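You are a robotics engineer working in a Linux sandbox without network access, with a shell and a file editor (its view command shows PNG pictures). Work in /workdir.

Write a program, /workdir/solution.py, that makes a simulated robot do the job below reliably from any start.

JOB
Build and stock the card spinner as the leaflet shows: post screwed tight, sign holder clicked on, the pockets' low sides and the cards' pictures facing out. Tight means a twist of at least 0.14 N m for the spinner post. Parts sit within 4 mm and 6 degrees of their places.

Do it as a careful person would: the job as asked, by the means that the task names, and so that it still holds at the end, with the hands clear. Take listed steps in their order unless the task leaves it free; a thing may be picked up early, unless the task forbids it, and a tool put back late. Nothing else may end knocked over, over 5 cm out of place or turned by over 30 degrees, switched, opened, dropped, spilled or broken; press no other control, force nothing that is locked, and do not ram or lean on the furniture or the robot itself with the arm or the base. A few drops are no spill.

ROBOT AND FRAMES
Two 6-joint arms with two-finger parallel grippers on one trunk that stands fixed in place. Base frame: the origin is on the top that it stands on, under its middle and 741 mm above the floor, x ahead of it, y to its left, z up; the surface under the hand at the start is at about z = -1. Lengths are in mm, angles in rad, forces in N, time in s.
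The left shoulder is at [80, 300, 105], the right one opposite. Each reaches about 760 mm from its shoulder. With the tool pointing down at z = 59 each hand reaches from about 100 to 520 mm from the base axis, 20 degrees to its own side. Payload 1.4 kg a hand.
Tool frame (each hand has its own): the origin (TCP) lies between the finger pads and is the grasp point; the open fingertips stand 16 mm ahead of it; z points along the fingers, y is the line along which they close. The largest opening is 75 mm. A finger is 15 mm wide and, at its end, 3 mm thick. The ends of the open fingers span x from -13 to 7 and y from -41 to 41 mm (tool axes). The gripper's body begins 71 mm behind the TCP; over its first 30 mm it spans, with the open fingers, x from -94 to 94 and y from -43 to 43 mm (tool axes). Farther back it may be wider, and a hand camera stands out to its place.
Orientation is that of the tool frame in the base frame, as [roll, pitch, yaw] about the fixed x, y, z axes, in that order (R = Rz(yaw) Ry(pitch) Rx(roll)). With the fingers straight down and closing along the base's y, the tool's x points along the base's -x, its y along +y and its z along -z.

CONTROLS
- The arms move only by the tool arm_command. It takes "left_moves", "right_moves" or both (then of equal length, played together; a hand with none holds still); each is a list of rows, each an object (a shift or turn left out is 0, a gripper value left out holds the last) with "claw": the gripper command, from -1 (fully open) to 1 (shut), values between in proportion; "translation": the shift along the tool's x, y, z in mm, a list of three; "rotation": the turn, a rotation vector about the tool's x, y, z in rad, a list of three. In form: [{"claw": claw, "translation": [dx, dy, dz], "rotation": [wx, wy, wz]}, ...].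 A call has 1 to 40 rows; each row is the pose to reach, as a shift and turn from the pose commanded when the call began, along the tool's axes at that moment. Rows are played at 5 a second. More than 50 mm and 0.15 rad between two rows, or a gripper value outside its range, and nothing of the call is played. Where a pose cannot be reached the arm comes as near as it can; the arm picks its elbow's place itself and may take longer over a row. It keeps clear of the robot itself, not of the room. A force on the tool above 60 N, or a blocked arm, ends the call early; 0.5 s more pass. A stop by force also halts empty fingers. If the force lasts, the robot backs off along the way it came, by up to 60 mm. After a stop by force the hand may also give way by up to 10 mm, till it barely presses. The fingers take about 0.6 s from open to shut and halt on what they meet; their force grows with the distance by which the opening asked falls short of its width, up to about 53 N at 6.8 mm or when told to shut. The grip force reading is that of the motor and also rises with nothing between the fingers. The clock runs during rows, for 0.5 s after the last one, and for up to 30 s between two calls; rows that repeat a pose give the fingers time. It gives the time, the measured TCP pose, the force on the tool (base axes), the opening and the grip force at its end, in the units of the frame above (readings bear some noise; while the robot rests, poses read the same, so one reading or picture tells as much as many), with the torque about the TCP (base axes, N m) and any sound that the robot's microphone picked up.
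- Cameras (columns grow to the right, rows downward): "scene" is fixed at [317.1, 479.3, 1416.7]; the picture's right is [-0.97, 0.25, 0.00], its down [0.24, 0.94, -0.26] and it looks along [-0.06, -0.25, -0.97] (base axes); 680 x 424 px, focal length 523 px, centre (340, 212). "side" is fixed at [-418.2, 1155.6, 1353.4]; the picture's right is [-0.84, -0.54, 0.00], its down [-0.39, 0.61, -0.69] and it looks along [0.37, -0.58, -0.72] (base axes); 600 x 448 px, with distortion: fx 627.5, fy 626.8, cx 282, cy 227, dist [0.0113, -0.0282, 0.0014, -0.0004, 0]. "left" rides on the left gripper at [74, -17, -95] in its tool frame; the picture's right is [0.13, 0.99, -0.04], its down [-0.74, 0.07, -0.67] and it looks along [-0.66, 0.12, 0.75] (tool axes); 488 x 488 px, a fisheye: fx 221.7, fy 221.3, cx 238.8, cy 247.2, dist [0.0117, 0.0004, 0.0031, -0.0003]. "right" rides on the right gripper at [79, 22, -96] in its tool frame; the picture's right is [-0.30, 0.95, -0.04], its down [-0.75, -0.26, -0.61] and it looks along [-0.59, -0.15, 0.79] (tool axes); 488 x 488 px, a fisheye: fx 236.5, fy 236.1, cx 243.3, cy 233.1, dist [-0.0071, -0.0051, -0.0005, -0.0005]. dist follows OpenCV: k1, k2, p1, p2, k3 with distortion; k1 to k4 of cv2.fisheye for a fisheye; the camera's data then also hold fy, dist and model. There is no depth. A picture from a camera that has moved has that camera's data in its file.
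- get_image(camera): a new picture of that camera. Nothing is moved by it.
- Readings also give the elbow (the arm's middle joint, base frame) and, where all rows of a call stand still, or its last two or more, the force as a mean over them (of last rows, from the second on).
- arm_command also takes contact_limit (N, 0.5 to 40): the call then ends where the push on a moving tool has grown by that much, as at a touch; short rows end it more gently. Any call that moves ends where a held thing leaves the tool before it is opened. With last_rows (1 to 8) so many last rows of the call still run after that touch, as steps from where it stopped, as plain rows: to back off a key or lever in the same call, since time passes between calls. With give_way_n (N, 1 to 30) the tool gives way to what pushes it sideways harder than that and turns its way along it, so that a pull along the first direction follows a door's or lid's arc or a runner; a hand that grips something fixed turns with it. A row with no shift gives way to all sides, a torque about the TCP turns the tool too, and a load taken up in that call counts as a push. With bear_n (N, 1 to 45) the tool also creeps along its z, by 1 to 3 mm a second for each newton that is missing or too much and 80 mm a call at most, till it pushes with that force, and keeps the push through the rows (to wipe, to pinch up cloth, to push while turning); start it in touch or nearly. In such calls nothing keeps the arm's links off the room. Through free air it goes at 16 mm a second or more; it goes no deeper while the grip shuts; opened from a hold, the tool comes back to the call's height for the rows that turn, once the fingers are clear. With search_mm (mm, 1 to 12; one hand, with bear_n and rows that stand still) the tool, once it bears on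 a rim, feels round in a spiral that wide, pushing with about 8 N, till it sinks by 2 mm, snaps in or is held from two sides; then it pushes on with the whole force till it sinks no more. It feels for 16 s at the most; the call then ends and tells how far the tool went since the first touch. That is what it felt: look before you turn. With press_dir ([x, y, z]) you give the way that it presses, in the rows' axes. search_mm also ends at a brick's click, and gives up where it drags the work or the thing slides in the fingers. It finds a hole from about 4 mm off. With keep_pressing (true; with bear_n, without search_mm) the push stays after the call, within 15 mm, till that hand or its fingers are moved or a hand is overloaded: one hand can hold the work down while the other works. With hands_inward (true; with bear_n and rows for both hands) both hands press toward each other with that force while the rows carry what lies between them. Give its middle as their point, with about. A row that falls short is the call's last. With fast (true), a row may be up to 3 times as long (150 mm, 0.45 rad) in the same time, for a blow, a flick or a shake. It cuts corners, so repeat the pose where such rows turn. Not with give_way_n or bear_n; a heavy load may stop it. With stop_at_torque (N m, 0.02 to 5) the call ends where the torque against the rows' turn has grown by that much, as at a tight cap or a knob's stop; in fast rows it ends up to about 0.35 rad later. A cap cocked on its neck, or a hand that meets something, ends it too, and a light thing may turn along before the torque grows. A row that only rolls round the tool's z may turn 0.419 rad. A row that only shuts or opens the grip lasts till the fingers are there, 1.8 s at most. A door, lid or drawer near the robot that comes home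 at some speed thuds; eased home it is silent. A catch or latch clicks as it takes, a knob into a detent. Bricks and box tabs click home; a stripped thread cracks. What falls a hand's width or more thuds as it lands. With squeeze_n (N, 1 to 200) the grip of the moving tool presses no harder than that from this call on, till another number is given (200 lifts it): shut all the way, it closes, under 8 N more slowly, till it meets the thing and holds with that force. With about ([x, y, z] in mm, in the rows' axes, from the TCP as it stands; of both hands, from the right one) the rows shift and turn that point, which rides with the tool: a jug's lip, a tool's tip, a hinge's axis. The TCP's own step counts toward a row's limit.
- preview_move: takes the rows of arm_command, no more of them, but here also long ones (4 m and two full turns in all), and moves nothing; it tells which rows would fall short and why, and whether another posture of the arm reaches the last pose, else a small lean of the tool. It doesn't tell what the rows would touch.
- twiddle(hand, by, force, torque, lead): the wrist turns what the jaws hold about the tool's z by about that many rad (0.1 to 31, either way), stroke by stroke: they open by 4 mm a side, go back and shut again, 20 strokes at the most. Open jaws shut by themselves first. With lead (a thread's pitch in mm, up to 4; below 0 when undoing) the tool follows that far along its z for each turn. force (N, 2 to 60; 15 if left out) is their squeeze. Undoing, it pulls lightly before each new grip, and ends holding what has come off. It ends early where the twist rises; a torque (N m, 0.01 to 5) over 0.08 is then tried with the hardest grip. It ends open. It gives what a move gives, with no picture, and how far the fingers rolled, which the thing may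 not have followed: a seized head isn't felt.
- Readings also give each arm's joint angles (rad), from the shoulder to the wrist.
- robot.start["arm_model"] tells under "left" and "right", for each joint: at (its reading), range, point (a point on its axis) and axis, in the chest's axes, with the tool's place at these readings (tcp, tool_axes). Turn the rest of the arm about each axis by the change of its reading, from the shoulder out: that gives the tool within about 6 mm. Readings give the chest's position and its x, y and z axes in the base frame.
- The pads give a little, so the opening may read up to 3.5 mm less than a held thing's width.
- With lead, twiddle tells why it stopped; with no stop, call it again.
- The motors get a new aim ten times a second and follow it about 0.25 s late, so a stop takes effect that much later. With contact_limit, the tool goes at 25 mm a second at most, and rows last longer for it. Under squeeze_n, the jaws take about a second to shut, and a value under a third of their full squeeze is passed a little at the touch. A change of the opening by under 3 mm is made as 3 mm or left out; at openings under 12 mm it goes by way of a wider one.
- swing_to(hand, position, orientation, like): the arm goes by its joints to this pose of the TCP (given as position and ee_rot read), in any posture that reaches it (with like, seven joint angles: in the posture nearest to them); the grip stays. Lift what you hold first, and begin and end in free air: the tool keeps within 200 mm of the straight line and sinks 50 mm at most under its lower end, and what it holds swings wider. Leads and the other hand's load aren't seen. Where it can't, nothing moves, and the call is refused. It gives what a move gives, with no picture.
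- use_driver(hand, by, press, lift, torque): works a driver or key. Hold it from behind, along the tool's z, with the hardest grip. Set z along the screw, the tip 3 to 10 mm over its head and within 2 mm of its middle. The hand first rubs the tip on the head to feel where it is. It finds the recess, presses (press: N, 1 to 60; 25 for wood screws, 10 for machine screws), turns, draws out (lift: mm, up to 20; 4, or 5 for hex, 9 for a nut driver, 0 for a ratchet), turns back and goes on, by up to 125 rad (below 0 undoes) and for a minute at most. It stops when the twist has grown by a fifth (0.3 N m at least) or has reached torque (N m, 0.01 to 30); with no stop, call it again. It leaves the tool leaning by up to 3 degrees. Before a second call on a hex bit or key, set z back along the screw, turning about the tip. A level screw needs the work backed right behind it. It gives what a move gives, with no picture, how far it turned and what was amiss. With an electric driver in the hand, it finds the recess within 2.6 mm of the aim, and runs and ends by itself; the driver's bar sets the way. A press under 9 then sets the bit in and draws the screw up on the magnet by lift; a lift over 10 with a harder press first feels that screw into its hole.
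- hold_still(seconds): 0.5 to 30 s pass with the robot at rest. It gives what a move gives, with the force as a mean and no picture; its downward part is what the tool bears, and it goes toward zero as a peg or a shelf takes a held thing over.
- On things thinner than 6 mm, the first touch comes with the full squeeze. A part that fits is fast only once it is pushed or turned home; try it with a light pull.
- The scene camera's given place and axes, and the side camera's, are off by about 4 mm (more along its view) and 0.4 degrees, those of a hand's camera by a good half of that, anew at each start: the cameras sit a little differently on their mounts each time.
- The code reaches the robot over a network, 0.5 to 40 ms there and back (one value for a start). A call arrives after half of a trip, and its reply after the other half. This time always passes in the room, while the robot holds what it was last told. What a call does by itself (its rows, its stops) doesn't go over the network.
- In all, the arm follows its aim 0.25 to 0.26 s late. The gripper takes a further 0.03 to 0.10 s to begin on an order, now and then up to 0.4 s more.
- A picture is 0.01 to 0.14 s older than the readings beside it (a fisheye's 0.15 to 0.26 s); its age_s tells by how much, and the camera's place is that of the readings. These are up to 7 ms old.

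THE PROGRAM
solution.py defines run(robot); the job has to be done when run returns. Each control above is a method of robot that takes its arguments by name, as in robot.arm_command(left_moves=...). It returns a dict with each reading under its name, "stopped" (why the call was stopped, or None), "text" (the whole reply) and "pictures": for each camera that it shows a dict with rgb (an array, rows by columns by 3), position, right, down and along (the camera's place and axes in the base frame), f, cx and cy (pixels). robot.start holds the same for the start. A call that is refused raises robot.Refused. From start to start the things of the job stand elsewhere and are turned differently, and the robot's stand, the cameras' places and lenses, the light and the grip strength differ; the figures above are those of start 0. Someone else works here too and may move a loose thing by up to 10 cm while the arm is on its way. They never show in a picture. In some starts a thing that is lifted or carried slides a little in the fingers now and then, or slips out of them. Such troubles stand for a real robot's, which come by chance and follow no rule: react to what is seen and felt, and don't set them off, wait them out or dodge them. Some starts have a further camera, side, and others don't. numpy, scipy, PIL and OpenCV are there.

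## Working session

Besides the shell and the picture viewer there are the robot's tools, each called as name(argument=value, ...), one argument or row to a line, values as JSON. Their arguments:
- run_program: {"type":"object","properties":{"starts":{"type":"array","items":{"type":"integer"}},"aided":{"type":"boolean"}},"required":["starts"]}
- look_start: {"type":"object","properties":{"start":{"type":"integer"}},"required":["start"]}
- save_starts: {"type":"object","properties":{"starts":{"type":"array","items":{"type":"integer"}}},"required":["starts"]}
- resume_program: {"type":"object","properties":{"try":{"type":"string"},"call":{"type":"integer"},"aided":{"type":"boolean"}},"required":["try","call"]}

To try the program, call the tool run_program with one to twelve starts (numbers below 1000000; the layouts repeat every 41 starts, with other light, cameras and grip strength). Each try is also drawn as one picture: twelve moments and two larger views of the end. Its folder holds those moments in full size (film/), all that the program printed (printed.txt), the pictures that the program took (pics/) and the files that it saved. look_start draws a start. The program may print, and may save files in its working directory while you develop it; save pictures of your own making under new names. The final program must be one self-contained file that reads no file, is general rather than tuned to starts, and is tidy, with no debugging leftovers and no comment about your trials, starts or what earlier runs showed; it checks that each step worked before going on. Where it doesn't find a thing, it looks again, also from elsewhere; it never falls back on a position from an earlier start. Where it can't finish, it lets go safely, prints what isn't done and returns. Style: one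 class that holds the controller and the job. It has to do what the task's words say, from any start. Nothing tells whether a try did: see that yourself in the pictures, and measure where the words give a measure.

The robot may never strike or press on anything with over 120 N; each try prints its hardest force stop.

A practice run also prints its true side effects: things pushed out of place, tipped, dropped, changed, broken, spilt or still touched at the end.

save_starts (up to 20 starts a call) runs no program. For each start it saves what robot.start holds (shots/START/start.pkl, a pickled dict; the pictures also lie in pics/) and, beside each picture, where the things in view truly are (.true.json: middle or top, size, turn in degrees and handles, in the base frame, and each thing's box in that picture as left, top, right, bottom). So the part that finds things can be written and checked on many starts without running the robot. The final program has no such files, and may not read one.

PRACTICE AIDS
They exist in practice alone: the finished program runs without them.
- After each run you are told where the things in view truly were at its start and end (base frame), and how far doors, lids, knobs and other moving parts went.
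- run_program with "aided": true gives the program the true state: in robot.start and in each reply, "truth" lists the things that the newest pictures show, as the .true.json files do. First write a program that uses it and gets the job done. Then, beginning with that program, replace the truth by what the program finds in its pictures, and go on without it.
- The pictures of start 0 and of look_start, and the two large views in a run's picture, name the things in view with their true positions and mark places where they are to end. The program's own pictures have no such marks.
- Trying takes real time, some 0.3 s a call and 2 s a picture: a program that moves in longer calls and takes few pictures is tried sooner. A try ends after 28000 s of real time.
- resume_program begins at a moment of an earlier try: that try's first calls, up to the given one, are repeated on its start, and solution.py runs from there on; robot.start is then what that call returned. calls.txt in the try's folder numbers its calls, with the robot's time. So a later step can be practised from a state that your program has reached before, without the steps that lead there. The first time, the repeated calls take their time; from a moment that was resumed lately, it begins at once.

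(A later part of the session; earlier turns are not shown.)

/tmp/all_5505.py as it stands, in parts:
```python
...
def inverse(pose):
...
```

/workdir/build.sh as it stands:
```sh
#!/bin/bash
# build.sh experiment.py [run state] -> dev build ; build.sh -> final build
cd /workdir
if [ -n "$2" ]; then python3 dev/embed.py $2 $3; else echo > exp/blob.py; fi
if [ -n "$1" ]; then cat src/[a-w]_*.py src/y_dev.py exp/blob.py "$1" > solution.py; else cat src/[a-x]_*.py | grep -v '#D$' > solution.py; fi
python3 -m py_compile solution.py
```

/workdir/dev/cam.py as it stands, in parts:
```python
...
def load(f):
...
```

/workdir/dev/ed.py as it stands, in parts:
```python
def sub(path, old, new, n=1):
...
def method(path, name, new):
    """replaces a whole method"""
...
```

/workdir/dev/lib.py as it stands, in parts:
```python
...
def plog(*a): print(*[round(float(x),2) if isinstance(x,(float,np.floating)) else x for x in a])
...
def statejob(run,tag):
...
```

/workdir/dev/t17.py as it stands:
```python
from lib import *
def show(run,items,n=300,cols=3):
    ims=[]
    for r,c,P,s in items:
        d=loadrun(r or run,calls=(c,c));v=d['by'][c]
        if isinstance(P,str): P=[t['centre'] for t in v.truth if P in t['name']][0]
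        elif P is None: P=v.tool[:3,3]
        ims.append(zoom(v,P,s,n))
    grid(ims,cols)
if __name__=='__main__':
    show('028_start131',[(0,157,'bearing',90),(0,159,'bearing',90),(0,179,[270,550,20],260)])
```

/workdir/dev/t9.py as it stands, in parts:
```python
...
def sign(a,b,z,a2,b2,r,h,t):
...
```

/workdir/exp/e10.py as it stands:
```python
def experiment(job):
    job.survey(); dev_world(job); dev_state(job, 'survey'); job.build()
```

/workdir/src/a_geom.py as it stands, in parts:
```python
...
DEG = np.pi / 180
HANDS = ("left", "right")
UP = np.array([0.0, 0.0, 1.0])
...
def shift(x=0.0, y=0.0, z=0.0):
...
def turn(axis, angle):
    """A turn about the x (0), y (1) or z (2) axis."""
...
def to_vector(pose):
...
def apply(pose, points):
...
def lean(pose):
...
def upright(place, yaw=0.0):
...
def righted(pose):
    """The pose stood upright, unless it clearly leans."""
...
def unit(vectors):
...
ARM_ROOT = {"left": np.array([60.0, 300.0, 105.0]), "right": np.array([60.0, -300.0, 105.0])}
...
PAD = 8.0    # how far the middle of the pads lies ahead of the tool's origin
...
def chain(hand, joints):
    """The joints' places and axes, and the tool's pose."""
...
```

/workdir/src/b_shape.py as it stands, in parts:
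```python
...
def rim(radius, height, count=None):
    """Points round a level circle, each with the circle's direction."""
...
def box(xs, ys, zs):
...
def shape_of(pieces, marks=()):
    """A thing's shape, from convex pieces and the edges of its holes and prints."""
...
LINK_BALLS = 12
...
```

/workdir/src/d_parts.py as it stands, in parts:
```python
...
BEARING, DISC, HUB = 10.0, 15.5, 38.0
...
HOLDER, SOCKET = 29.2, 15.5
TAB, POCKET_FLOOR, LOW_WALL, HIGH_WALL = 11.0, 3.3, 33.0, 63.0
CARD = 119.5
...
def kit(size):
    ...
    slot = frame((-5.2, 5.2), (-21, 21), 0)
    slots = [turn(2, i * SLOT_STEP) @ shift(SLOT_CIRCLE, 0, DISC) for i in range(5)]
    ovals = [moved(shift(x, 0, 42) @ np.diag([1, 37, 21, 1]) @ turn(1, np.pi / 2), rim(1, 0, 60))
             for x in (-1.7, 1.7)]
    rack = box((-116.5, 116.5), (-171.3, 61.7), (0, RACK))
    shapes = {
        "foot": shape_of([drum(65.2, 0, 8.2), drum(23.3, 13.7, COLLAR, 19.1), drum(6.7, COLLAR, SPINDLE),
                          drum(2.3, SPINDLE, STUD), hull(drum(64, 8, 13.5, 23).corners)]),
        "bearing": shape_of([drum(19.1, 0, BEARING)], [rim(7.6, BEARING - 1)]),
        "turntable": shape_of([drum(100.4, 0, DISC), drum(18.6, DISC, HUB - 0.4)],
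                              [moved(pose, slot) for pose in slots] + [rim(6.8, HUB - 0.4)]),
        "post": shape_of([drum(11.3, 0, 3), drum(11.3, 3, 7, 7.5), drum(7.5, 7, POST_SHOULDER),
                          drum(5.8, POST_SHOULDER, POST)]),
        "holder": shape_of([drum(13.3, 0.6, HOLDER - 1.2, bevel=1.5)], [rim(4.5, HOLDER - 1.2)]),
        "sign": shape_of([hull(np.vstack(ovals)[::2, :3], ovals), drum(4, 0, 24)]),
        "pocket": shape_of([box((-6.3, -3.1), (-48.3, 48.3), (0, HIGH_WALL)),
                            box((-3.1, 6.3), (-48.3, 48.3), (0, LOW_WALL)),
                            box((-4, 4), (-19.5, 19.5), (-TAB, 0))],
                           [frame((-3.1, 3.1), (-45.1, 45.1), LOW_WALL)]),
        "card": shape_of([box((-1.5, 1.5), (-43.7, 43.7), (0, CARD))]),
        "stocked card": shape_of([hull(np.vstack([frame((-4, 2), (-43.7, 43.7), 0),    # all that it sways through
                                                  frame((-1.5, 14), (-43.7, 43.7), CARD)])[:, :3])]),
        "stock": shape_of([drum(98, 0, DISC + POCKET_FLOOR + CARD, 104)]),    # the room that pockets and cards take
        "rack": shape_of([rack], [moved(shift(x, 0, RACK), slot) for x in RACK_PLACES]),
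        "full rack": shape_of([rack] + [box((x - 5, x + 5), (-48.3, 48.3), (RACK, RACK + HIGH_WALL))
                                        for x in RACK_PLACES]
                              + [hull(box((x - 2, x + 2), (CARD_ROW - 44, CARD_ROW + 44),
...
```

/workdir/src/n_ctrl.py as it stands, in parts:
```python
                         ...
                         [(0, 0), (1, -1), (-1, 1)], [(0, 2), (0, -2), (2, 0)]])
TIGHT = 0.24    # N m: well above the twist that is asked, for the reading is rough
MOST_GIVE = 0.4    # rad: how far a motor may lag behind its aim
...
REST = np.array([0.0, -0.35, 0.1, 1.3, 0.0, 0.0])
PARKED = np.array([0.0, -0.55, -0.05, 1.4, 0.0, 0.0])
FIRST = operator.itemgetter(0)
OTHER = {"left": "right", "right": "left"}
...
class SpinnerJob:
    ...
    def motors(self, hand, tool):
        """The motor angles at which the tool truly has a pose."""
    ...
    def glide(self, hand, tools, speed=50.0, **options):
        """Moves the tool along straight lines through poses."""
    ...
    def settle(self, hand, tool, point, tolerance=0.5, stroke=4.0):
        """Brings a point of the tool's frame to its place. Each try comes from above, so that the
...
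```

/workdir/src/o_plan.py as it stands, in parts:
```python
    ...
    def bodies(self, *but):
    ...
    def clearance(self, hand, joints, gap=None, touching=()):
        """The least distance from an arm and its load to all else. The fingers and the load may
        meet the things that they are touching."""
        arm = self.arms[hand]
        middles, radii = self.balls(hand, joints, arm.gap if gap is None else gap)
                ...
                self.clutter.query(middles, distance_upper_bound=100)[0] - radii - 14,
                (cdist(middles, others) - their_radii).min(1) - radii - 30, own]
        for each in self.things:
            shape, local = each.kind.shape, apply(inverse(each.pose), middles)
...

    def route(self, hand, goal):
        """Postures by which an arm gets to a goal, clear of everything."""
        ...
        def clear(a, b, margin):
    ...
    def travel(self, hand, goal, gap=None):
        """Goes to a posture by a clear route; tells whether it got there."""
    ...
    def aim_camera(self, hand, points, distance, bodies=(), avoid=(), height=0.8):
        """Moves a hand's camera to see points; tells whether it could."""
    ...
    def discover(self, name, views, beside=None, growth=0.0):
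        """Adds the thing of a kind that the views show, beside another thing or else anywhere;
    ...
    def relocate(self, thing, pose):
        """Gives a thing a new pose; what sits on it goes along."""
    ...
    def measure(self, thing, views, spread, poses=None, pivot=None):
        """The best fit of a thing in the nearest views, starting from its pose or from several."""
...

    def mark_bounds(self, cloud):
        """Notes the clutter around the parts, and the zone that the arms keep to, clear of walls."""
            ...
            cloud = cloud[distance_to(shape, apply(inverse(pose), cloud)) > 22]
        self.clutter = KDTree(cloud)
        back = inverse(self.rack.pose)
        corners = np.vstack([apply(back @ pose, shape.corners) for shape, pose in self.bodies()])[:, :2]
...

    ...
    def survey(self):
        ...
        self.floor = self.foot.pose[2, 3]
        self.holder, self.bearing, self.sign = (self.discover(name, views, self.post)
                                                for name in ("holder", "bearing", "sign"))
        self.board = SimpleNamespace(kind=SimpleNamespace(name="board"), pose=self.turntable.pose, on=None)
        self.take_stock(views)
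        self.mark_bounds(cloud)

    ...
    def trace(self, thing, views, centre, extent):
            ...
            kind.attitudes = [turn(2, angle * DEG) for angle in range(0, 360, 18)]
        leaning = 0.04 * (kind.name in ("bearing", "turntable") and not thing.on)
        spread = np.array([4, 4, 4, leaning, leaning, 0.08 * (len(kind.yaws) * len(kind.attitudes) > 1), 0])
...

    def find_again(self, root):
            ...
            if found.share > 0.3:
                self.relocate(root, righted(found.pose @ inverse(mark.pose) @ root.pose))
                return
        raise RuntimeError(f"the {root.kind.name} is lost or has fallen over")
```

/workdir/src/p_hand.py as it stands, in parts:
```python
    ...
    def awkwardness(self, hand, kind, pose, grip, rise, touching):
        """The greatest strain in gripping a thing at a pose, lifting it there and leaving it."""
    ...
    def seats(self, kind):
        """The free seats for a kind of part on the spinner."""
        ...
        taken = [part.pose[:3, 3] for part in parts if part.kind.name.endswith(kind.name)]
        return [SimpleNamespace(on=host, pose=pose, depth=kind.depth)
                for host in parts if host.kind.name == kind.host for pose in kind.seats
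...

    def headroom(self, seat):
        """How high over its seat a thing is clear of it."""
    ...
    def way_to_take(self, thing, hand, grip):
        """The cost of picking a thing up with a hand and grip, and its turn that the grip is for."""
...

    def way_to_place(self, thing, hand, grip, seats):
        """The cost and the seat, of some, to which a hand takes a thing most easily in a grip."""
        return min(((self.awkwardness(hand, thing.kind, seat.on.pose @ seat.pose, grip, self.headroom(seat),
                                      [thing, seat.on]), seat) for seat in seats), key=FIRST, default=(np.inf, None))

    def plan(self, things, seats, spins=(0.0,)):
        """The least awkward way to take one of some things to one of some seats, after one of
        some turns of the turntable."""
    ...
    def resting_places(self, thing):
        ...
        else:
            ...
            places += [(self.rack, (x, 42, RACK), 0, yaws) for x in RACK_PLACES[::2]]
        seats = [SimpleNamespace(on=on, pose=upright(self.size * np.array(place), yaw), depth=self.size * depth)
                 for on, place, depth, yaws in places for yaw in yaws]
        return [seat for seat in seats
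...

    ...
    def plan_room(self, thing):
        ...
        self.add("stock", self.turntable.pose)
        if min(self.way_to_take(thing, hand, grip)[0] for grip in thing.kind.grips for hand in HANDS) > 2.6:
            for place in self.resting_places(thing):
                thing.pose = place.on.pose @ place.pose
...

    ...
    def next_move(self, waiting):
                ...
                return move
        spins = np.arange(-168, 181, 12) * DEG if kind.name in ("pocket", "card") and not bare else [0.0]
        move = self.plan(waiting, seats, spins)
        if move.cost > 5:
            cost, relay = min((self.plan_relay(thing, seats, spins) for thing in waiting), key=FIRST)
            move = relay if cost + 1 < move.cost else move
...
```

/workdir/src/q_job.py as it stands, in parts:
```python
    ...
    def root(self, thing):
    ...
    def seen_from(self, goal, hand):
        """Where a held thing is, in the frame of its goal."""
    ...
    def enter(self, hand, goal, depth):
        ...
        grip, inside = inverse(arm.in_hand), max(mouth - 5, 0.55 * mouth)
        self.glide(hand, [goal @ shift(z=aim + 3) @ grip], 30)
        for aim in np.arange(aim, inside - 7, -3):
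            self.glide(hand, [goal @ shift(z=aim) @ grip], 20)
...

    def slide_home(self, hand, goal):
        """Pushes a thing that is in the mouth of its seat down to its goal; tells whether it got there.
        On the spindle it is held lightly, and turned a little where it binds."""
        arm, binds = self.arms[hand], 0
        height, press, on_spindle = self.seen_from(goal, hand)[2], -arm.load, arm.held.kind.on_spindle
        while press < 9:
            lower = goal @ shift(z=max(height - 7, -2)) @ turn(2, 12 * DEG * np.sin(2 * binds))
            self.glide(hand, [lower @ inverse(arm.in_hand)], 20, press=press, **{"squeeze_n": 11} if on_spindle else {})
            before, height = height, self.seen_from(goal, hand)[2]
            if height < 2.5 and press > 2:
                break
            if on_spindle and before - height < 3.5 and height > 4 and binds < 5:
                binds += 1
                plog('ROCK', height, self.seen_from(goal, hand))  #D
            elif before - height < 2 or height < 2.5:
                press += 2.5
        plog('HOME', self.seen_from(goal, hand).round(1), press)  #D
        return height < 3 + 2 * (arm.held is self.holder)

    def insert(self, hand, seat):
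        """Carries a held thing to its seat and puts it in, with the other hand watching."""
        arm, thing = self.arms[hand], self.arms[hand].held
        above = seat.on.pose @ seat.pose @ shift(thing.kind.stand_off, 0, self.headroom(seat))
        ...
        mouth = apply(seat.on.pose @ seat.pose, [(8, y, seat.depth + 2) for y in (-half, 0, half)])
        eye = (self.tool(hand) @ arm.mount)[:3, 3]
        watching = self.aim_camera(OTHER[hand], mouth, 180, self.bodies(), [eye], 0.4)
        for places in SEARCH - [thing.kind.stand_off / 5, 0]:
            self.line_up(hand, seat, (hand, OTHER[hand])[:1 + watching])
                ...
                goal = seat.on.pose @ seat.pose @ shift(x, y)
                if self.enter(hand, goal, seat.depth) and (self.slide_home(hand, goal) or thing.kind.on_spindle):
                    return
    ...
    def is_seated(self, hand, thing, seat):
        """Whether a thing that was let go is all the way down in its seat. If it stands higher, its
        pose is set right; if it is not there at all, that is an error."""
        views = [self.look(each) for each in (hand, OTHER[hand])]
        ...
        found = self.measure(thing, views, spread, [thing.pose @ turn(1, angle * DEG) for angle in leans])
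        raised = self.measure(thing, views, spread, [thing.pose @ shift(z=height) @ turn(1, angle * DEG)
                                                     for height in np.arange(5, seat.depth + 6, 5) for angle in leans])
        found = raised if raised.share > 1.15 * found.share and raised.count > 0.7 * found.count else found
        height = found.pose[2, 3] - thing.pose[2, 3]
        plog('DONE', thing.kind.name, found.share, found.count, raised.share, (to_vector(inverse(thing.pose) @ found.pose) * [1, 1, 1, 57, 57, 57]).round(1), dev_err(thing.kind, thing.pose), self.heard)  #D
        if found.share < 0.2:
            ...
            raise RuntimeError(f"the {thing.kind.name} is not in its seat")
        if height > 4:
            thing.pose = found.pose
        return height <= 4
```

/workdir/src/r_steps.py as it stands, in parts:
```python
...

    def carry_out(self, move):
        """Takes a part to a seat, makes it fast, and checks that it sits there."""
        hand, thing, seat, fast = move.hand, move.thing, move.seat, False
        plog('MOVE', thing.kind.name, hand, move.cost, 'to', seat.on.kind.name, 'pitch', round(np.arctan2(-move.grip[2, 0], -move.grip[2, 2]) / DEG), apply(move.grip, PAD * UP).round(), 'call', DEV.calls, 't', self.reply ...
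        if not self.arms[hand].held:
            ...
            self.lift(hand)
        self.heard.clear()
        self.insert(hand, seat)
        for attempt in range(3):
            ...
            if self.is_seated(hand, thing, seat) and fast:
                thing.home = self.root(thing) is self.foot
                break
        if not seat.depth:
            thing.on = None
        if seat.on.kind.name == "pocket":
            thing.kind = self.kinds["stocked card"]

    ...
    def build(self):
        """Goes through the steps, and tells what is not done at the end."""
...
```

View /workdir/dev/v.png

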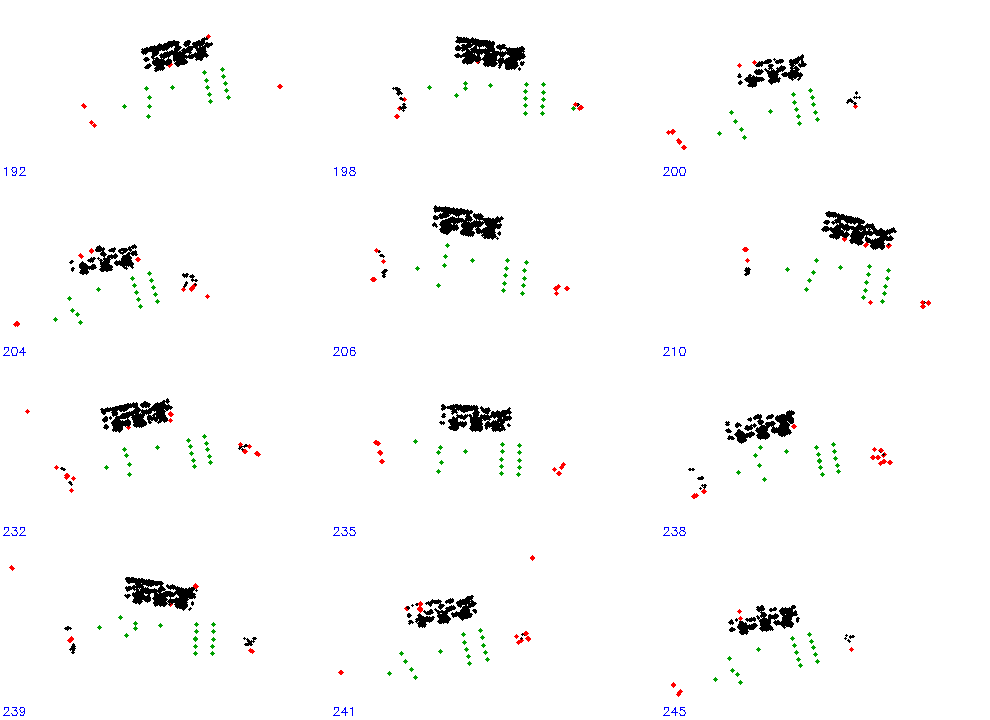

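```bash
cd /workdir; python3 - <<'E'
import sys; sys.path.insert(0,'/workdir/dev')
from ed import *
sub('o_plan.py','''        self.clutter = KDTree(cloud)
''','''        cloud = cloud[np.unique((cloud / 6).round(), axis=0, return_index=True)[1]]
        company = KDTree(cloud).query_ball_point(cloud, 70, return_length=True)
        self.clutter = KDTree(cloud[company > (cloud[:, 2] - self.floor) / 25])    # lone high points are mismatches
''')
E
./build.sh exp/e10.py; cd dev; export OMP_NUM_THREADS=1 OPENBLAS_NUM_THREADS=1; cat > t45.py <<'E'
from lib import *
for tag,goal in(('mishap726',[-1.02,-0.33,0.61,1.15,-0.05,0.31]),('mishap622',[0.05,-0.06,0.31,1.41,0.42,-1.77])):
    job=statejob('041_start241',tag);h='left';goal=np.array(goal);s=job.arms[h].aim
    print(tag,s,job.arms[h].gap,job.arms['right'].aim,[('%.0f'%job.clearance(h,j),job.why) for j in np.linspace(s,goal,12)])
    print(' with gap 17',[('%.0f'%job.clearance(h,j,17),job.why) for j in np.linspace(s,goal,12)])
    for k in range(3): t=time.time();r=job.route(h,goal);print(r and len(r),round(time.time()-t))
E
python3 t45.py; cd ..; dev/seg 041_start241 667 672 200
```

```text
mishap726 [ 0.   -0.55 -0.05  1.4   0.    0.  ] 16.8 [ 0.   -0.55 -0.05  1.4   0.    0.  ] [('10', 6), ('9', 6), ('8', 6), ('7', 6), ('6', 6), ('6', 6), ('5', 5), ('5', 6), ('6', 6), ('8', 6), ('10', 7), ('9', 4)]
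 with gap 17 [('10', 6), ('9', 6), ('8', 6), ('7', 6), ('6', 6), ('6', 6), ('5', 5), ('5', 6), ('6', 6), ('8', 6), ('10', 7), ('9', 4)]
None 6
None 5
None 6
mishap622 [ 0.   -0.55 -0.05  1.4   0.    0.  ] 16.8 [ 0.   -0.55 -0.05  1.4   0.    0.  ] [('4', 6), ('4', 6), ('4', 6), ('4', 6), ('5', 6), ('5', 6), ('5', 6), ('5', 7), ('5', 7), ('5', 8), ('5', 8), ('5', 9)]
 with gap 17 [('4', 6), ('4', 6), ('4', 6), ('4', 6), ('5', 6), ('5', 6), ('5', 6), ('5', 7), ('5', 7), ('5', 8), ('5', 8), ('5', 9)]
8 1
9 1
9 2
 667 l lift 6 281.4 182.8 85.4 lag 1.7 2.5 -2.1 F -2 0 -1 gap 3 36.4
 668 l follow<travel 40 165.2 235.7 354.3 lag -38.9 -107.7 82.4 F 0 -1 -3 gap 3 36.3 left hand out of reach approached as far as the arm can: row 26 row 26: joint 4 at its end 1 is at the shoulder; sh
 669 l aim_afresh<follow 0 164.9 236.5 353.7 lag -0.4 0.7 -0.7 F -1 0 0 gap 3 36.4
MISHAP there is no way for the pocket call 669
STATE mishap669 669
 670 r move_fingers<recover 4 242.1 -298.5 312.1 lag 0.7 1.3 -0.4 F 0 0 0 gap 75 0.1
```

```bash
cd /workdir; grep -B1 "^  668 l" runs/041_start241/trace.txt | cut -c1-420; grep -c "out of reach" runs/0{28,31,41}_start*/trace.txt | grep -v ":0"; grep -n "^ *668" runs/041_start241/calls.txt | cut -c1-200; ls runs/041_start241 | head -20 | tr '\n' ' '; cd dev; rm -f v.png; python3 - <<'E'
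from t17 import *
X=pickle.load(open('/workdir/runs/041_start241/log.pkl','rb'))
for i,l in enumerate(X['log']):
    if 'out of reach' in l[4].get('text',''):
        for k in (i-1,i,i+1): print(X['log'][k][0],X['log'][k][2],X['log'][k][3],X['log'][k][4]['left_joint angles'],X['log'][k][4]['time_s'])
C=[v['call'] for v in X['views'] if v['hand']=='right' and v['call']>680];print(C)
show('041_start241',[(0,c,[140,310,90],300) for c in (C[0],C[-2],C[-1])])
E
```

```text
route left 9 [ 0.49 -0.64  0.71  1.26  0.15 -0.48]
  668 l follow<travel 40 [165.2 235.7 354.3] lag [ -38.9 -107.7   82.4] F [ 0 -1 -3] Tz 0.09 gap 3.0 36.3 t 1175.2 left hand out of reach, approached as far as the arm can: row 26 (row 26: joint 4 at its end (1 is at the shoulder); short by 7.0 mm and 0.035 rad)
runs/028_start150/trace.txt:8
runs/041_start241/trace.txt:1
668:668 1175.2 s arm_command
calls.txt film film.png log.pkl pics printed.txt solution.py state_bearing1.pkl state_fail.pkl state_mishap622.pkl state_mishap669.pkl state_mishap726.pkl state_mishap744.pkl state_mishap769.pkl state_pocket1.pkl state_pocket1s.pkl state_pocket2.pkl state_pocket2s.pkl state_pocket3.pkl state_pocket4.pkl glide<lift [-0.47 -0.12  0.49  1.02 -0.22  0.84] [-0.46 -0.11  0.5   1.01 -0.22  0.85] [0.463, -0.113, 0.0, 2.066, 1.012, 1.351, -0.85] 1166.4
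follow<travel [ 0.18 -0.79  0.25  1.3   0.19 -0.38] [-0.05 -0.81 -0.05  1.41 -0.37  0.06] [0.019, -0.812, 0.0, 1.517, 1.414, 1.176, -0.075] 1175.2
aim_afresh<follow [-0.05 -0.81 -0.05  1.41 -0.37  0.06] [ 0.04 -0.81 -0.06  1.43 -0.44  0.11] [-0.003, -0.813, 0.0, 1.517, 1.421, 1.161, -0.093] 1176.1
[684, 690, 707, 733, 736, 741, 744, 758, 761, 766, 769]
```

View /workdir/dev/v.png

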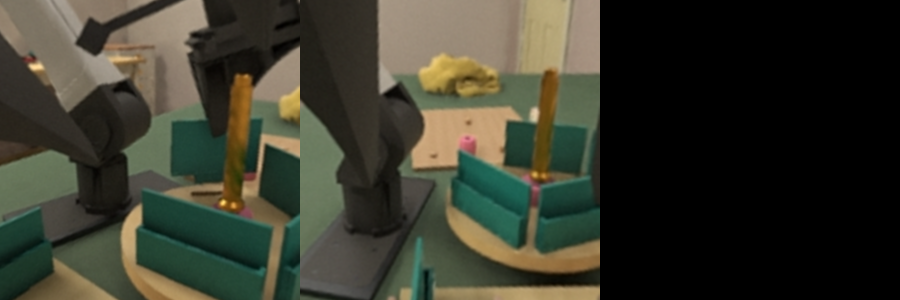

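```bash
cd /workdir; sed -n '/^ARM_ROOT/,/^def arm_error/p' src/a_geom.py | head -90; cd dev; python3 - <<'E'
from lib import *
for j in (PARKED,REST,[0.18,-0.79,0.25,1.3,0.19,-0.38],[-0.05,-0.81,-0.05,1.41,-0.37,0.06],[0.49,-0.64,0.71,1.26,0.15,-0.48],[-1.02,-0.33,0.61,1.15,-0.05,0.31],[-1.68,-0.79,0.58,1.48,0.79,-1.18]):
    j=np.array(j);j[0]=0;print((chain('left',j)[0][4]-ARM_ROOT['left']).round(),end=' ')
E
```

```text
ARM_ROOT = {"left": np.array([60.0, 300.0, 105.0]), "right": np.array([60.0, -300.0, 105.0])}
SHOULDER, UPPER_ARM, FOREARM, WRIST = 20.0, 264.0, (245.0, 60.0), 74.0
LINKS = [(2, shift(SHOULDER)), (1, shift(z=UPPER_ARM)), (1, shift(FOREARM[0], 0, FOREARM[1])),
         (1, shift(WRIST)), (2, shift()), (0, turn(1, np.pi / 2) @ shift(44.0, 0, 166.3))]
JOINT_LOW = np.array([-2.0, -1.3, -1.3, -1.5, -1.35, -2.04])
JOINT_HIGH = np.array([2.0, 2.0, 1.45, 1.52, 1.35, 2.04])
LINK_MASS = np.array([0.0, 1.47, 0.98, 0.47, 0.4, 0.7])
JOINT_SAG = np.array([0.05, 0.045, 0.06, 0.27, 0.83, 0.3]) * DEG    # per N m, unseen by the motors
FIRST_JOINT_PLAY = 0.13 * DEG
STIFFNESS = np.array([80.0, 80.0, 80.0, 10.0, 10.0, 10.0])    # N m per rad
PAD = 8.0    # how far the middle of the pads lies ahead of the tool's origin
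HOME = np.array([0.0, 0.45, -0.3, 1.42, 0.0, 0.0])


def chain(hand, joints):
    """The joints' places and axes, and the tool's pose."""
    pose, places, axes = shift(*ARM_ROOT[hand]), [], []
    for (axis, link), angle in zip(LINKS, joints):
        places.append(pose[:3, 3])
        axes.append(pose[:3, axis])
        pose = pose @ turn(axis, angle) @ link
    return np.array(places), np.array(axes), pose


def forward(hand, joints):
    return chain(hand, joints)[2]


def solve(hand, pose):
    """The joint angles for a tool pose; beyond its length the arm stretches toward it."""
    wrist = pose @ inverse(LINKS[5][1])
    x, y, z = wrist[:3, 3] - ARM_ROOT[hand]
    swing = np.arctan2(y, x)
    axes = turn(2, -swing) @ wrist
    pitch = np.arctan2(-axes[2, 0], axes[0, 0])
    out, up = np.hypot(x, y) - SHOULDER - WRIST * np.cos(pitch), z + WRIST * np.sin(pitch)
    span = np.hypot(out, up)
    cosine = (UPPER_ARM ** 2 + span ** 2 - np.hypot(*FOREARM) ** 2) / (2 * UPPER_ARM * span)
    upper = np.arctan2(out, up) - np.arccos(min(cosine, 0.998))
    fore = (np.arctan2(UPPER_ARM * np.cos(upper) - up, out - UPPER_ARM * np.sin(upper))
            + np.arctan2(FOREARM[1], FOREARM[0]))
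    return np.array([swing, upper, fore - upper, pitch - fore,
                     np.arcsin(np.clip(axes[1, 0], -1, 1)), np.arctan2(-axes[1, 2], axes[1, 1])])


def joint_room(joints):
    """The angle left to the nearest joint end, or to a stretched elbow; negative out of reach."""
    return min(np.minimum(joints - JOINT_LOW, JOINT_HIGH - joints).min(), (joints[2] + 1.03) / 2)


def give(hand, joints):
    """How far the motors give way to each newton that hangs on the pads."""
    places, axes, tool = chain(hand, joints)
    return (np.cross(UP, apply(tool, PAD * UP) - places) * axes).sum(1) / 1000 / STIFFNESS


def sag(hand, joints, load=0.0):
    """How far the joints bend, beyond the motors, under the arm's weight and a load (N) in the hand."""
    places, axes, tool = chain(hand, joints)
    middles = np.vstack([(places[:-1] + places[1:]) / 2, places[5] + 80 * tool[:3, 2], tool[:3, 3]])
    masses = np.r_[LINK_MASS, load / 9.81]
    moment = np.cumsum((middles * masses[:, None])[::-1], 0)[:0:-1]
    lever = moment - np.cumsum(masses[::-1])[:0:-1, None] * places
    return JOINT_SAG * 9.81e-3 * (lever[:, 0] * axes[:, 1] - lever[:, 1] * axes[:, 0])


# ---------------------------------------------------------------------------- cameras

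def camera_pose(picture):
    left, _, right = np.linalg.svd(np.array([picture[k] for k in ("right", "down", "along")]).T)
    pose = shift(*picture["position"])
    pose[:3, :3] = left @ right
    return pose


def lens_of(picture):
    dist = np.array(picture.get("dist", np.zeros(5)), float)
    fisheye = picture.get("model") == "fisheye"
    return SimpleNamespace(focal=np.array([picture["f"], picture.get("fy", picture["f"])]),
                           centre=np.array([picture["cx"], picture["cy"]]), fisheye=fisheye,
                           radial=np.r_[dist[::-1] if fisheye else dist[[4, 1, 0]], 1.0])


def project(lens, points):
    """The pixels of points given in the camera's frame."""
    off_axis = norm(points[..., :2]) + 1e-9
    if lens.fisheye:
        radius = np.arctan2(off_axis, points[..., 2])
    else:
        radius = off_axis / np.maximum(points[..., 2], 1e-3)
[102.   0. 360.] [189.   0. 303.] [ 65.   0. 312.] [  6.   0. 368.] [129.   0. 183.] [197.   0. 166.] [ 82.   0. 225.] 
```

```bash
cd /workdir; grep -n "^def righted" -A5 src/a_geom.py; python3 - <<'E'
import sys; sys.path.insert(0,'/workdir/dev')
from ed import *
# A
sub('o_plan.py','''                (cdist(middles, others) - their_radii).min(1) - radii - 30, own]
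''','''                (cdist(middles, others) - their_radii).min(1) - radii - 30, own,
                (middles[LINK_BALLS - 2] - ARM_ROOT[hand]) @ turn(2, joints[0])[:3, 0] - 35]    # wrist to first axis
        middles, radii, bulky = middles[1:], radii[1:], bulky[1:]    # the shoulder stays where it is
''')
# B
sub('d_parts.py','11.0, 3.3, 33.0, 63.0','11.0, 3.3, 32.6, 62.6')
sub('d_parts.py','''        "pocket": shape_of([box((-6.3, -3.1), (-48.3, 48.3), (0, HIGH_WALL)),
                            box((-3.1, 6.3), (-48.3, 48.3), (0, LOW_WALL)),''','''        "pocket": shape_of([box((-6.3, -3.1), (-47.7, 47.7), (0, HIGH_WALL)),
                            box((-3.1, 6.3), (-47.7, 47.7), (0, LOW_WALL)),''')
sub('d_parts.py','(-45.1, 45.1)','(-44.6, 44.6)')
sub('d_parts.py','[rim(7.6, BEARING - 1)]','[rim(8.0, BEARING), rim(19.1, 3.3), rim(19.1, 6.7)]')
# C
sub('q_job.py','''        eye = (self.tool(hand) @ arm.mount)[:3, 3]
        watching = self.aim_camera(OTHER[hand], mouth, 180, self.bodies(), [eye], 0.4)
''','''        avoid = [(self.tool(hand) @ arm.mount)[:3, 3]]
        avoid += [apply(above, (0, y, 80)) for y in (-250, 250) if half]    # a flat thing shows little edge on
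        watching = self.aim_camera(OTHER[hand], mouth, 180, self.bodies(), avoid, 0.4)
''')
# F
sub('q_job.py','''        self.glide(hand, [goal @ shift(z=aim + 3) @ grip], 30)
''','''        self.glide(hand, [goal @ shift(z=aim + 3) @ grip], 30, squeeze_n=arm.held.kind.squeeze)
''')
method('q_job.py','slide_home','''    def slide_home(self, hand, goal):
        """Pushes a thing that is in the mouth of its seat down to its goal; tells whether it is well in.
        On the spindle it is held lightly, swayed where it rides on the shoulder, and turned where it binds."""
        arm, kind, binds = self.arms[hand], self.arms[hand].held.kind, 0
        height, press, side = self.seen_from(goal, hand)[2], -arm.load, np.cross(self.tool(hand)[:3, 1], UP)
        well_in = kind.depth - 20 if kind.on_spindle else 5 if arm.held is self.holder else 3
        while press < 9:
            lower = (shift(*side * SWAYS[binds] * (height > well_in)) @ goal @ shift(z=max(height - 7, -2))
                     @ turn(2, 12 * DEG * np.sin(2 * binds)))
            self.glide(hand, [lower @ inverse(arm.in_hand)], 20, press=press,
                       squeeze_n=11 if kind.on_spindle else kind.squeeze)
            before, height = height, self.seen_from(goal, hand)[2]
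            if height < 2.5 and press > 2:
                break
            if kind.on_spindle and before - height < 3.5 and height > 4 and binds < len(SWAYS) - 1:
                binds += 1
                plog('ROCK', height, self.seen_from(goal, hand))  #D
            elif before - height < 2 or height < 2.5:
                press += 2.5
        plog('HOME', self.seen_from(goal, hand).round(1), press)  #D
        return height < well_in
''')
sub('q_job.py','''and (self.slide_home(hand, goal) or thing.kind.on_spindle):''','''and self.slide_home(hand, goal):''')
sub('n_ctrl.py','''TIGHT = 0.24''','''SWAYS = (0.0, 2.5, -2.5, 4.5, -4.5, 0.0)
TIGHT = 0.24''')
# D
sub('q_job.py','''        """Whether a thing that was let go is all the way down in its seat. If it stands higher, its
        pose is set right; if it is not there at all, that is an error."""''','''        """Whether a thing that was let go is all the way down in its seat. If it stands higher or
        askew, its pose is set right; if it is not there at all, that is an error."""''')
sub('q_job.py','''        raised = self.measure(thing, views, spread, [thing.pose @ shift(z=height) @ turn(1, angle * DEG)
                                                     for height in np.arange(5, seat.depth + 6, 5) for angle in leans])
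        found = raised if raised.share > 1.15 * found.share and raised.count > 0.7 * found.count else found
        height = found.pose[2, 3] - thing.pose[2, 3]
        plog('DONE', thing.kind.name, found.share, found.count, raised.share,''','''        others = [self.measure(thing, views, spread, [thing.pose @ shift(z=height) @ turn(1, angle * DEG)
                                                      for height in np.arange(5, seat.depth + 6, 5) for angle in leans])]
        if thing.kind.name in ("pocket", "card"):
            askew = [thing.pose @ shift(z=seat.depth / 2) @ turn(0, along * DEG) @ turn(1, across * DEG)
                     for along in (-17, -9, 0, 9, 17) for across in (-16, -8, 0, 8, 16)]
            others.append(self.measure(thing, views, [2, 2, 3, 0.05, 0.05, 0.02, 0], askew))
        for other in others:
            found = other if other.share > 1.15 * found.share and other.count > 0.7 * found.count else found
        miss = to_vector(inverse(thing.pose) @ found.pose)
        plog('DONE', thing.kind.name, found.share, found.count, others[-1].share,''')
sub('q_job.py','''        if height > 4:
            thing.pose = found.pose
        return height <= 4''','''        seated = miss[2] <= 4 and abs(miss[3]) < 5 * DEG and abs(miss[4]) < (5 + max(leans)) * DEG
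        thing.pose = thing.pose if seated else found.pose
        return seated''')
sub('r_steps.py','''                thing.home = self.root(thing) is self.foot
                break
''','''                thing.home = self.root(thing) is self.foot
                break
            if thing.kind.name in ("pocket", "card", "sign"):    # a loose fit is not forced, but put in anew
                thing.on = None
                raise RuntimeError(f"the {thing.kind.name} does not sit right")
''')
sub('p_hand.py','''        spins = np.arange(-168, 181, 12) * DEG if kind.name in ("pocket", "card") and not bare else [0.0]
        move = self.plan(waiting, seats, spins)
        if move.cost > 5:
''','''        waiting = [thing for thing in waiting if not thing.on] or waiting    # what is astray comes first
        spins = np.arange(-168, 181, 12) * DEG if waiting[0].on and not bare and kind.name != "sign" else [0.0]
        move = self.plan(waiting, seats, spins)
        if kind.name == "sign" and move.cost > 2:
            move = self.plan(waiting, [SimpleNamespace(**{**vars(seat), "swivel": angle * DEG})
                                       for seat in seats[::2] for angle in range(-48, 49, 16)] + seats[1::2])
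        if move.cost > (9 if kind.name == "sign" else 5):    # the sign barely stands by itself
''')
sub('o_plan.py','''        leaning = 0.04 * (kind.name in ("bearing", "turntable") and not thing.on)''','''        leaning = 0.04 * (thing is not self.foot and not thing.on)''')
# G
sub('p_hand.py','SimpleNamespace(on=host, pose=pose, depth=kind.depth)','SimpleNamespace(on=host, pose=pose, depth=kind.depth, swivel=0.0)')
sub('p_hand.py','''        seats = [SimpleNamespace(on=on, pose=upright(self.size * np.array(place), yaw), depth=self.size * depth)
''','''        seats = [SimpleNamespace(on=on, pose=upright(self.size * np.array(place), yaw), depth=self.size * depth,
                                 swivel=0.0)
''')
method('p_hand.py','way_to_place','''    def way_to_place(self, thing, hand, grip, seats):
        """The cost and the seat, of some, to which a hand takes a thing most easily in a grip."""
        return min(((self.awkwardness(hand, thing.kind, seat.on.pose @ seat.pose, swivelled(grip, seat.swivel),
                                      self.headroom(seat), [thing, seat.on])
                     + (1.2 + abs(seat.swivel)) * (seat.swivel != 0), seat) for seat in seats),
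                   key=FIRST, default=(np.inf, None))
''')
sub('p_hand.py','''        if min(self.way_to_take(thing, hand, grip)[0] for grip in thing.kind.grips for hand in HANDS) > 2.6:
''','''        cost = min(self.way_to_take(thing, hand, grip)[0] for grip in thing.kind.grips for hand in HANDS)
        if cost > (6 if thing is self.sign else 2.6):
''')
sub('a_geom.py','''def joint_room(joints):''','''def swivelled(tool, angle):
    """A tool pose turned about the line between its pads."""
    return tool @ shift(z=PAD) @ turn(1, angle) @ shift(z=-PAD)


def joint_room(joints):''')
sub('r_steps.py','''    def carry_out(self, move):''','''    def swivel(self, hand, seat):
        """Turns the lightly held sign in the fingers, by pushing its stem against the side of the holder."""
        arm, goal = self.arms[hand], seat.on.pose @ seat.pose
        grips = [swivelled(inverse(arm.in_hand), angle) for angle in np.linspace(0, seat.swivel, 4)]
        tool = goal @ grips[-1]
        tips = [(tool @ inverse(grip))[:3, 3] for grip in grips]
        ahead = unit((tips[0] - tips[-1]) * [1, 1, 0])
        touch = apply(goal, (seat.depth - 11) * UP) - 16 * self.size * ahead
        tools = [shift(*touch - tip) @ tool for tip in tips]
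        if not self.travel(hand, self.motors(hand, shift(*-14 * ahead) @ tools[0])):
            raise RuntimeError("there is no way for the sign")
        self.settle(hand, shift(*-10 * ahead) @ tools[0], PAD * UP, 1.0)
        self.glide(hand, tools, 15, squeeze_n=5)
        arm.in_hand = inverse(grips[-1])
        self.glide(hand, [shift(*-6 * ahead) @ tools[-1], shift(*26 * UP - 6 * ahead) @ tools[-1]], 30,
                   squeeze_n=self.sign.kind.squeeze)

    def carry_out(self, move):''')
sub('r_steps.py','''        self.heard.clear()
        self.insert(hand, seat)''','''        if seat.swivel:
            self.swivel(hand, seat)
        self.heard.clear()
        self.insert(hand, seat)''')
sub('r_steps.py',"""apply(move.grip, PAD * UP).round(), 'call'""","""apply(move.grip, PAD * UP).round(), 'swivel', round(seat.swivel / DEG), 'call'""")
# E
sub('o_plan.py','''        self.holder, self.bearing, self.sign = (self.discover(name, views, self.post)
                                                for name in ("holder", "bearing", "sign"))
        self.board = SimpleNamespace(kind=SimpleNamespace(name="board"), pose=self.turntable.pose, on=None)
''','''        self.board = SimpleNamespace(kind=SimpleNamespace(name="board"), on=None,
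                                     pose=shift(*self.turntable.pose[:2, 3], self.post.pose[2, 3]))
        self.holder, self.bearing, self.sign = (self.ground(self.discover(name, views, self.post), views)
                                                for name in ("holder", "bearing", "sign"))
''')
sub('o_plan.py','''    def mark_bounds(self, cloud):''','''    def ground(self, thing, views):
        """Measures a loose, upright thing afresh as standing on the top or the board, if it nearly does."""
        drops = thing.pose[2, 3] - np.array([self.floor, self.board.pose[2, 3]])
        poses = [shift(z=-drop) @ thing.pose for drop in drops if abs(drop) < 5]
        if poses and lean(thing.pose) < DEG:
            thing.pose = self.measure(thing, views, [1.5, 1.5, 0, 0, 0, 0, 0], poses).pose
        return thing

    def mark_bounds(self, cloud):''')
sub('o_plan.py','''                self.relocate(root, righted(found.pose @ inverse(mark.pose) @ root.pose))
''','''                self.relocate(root, righted(found.pose @ inverse(mark.pose) @ root.pose))
                if root is self.bearing:
                    self.ground(root, views)
''')
E
cat exp/e12.py; cat > exp/e13.py <<'E'
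def experiment(job):
    restore(job); job.build()
E
./build.sh exp/e13.py 041_start235 holder1
```

```text
80:def righted(pose):
81-    """The pose stood upright, unless it clearly leans."""
82-    return upright(pose[:3, 3], heading(pose)) if lean(pose) < 2 * DEG else pose
83-
84-
85-def hand_pose(place, yaw, pitch):
def experiment(job):
    restore(job); job.sign.pose = shift(100, 150, -30) @ job.sign.pose; job.recover(job.post); dev_state(job, 'found'); job.park_both(); job.mount([job.post])
041_start235 call 1107
```

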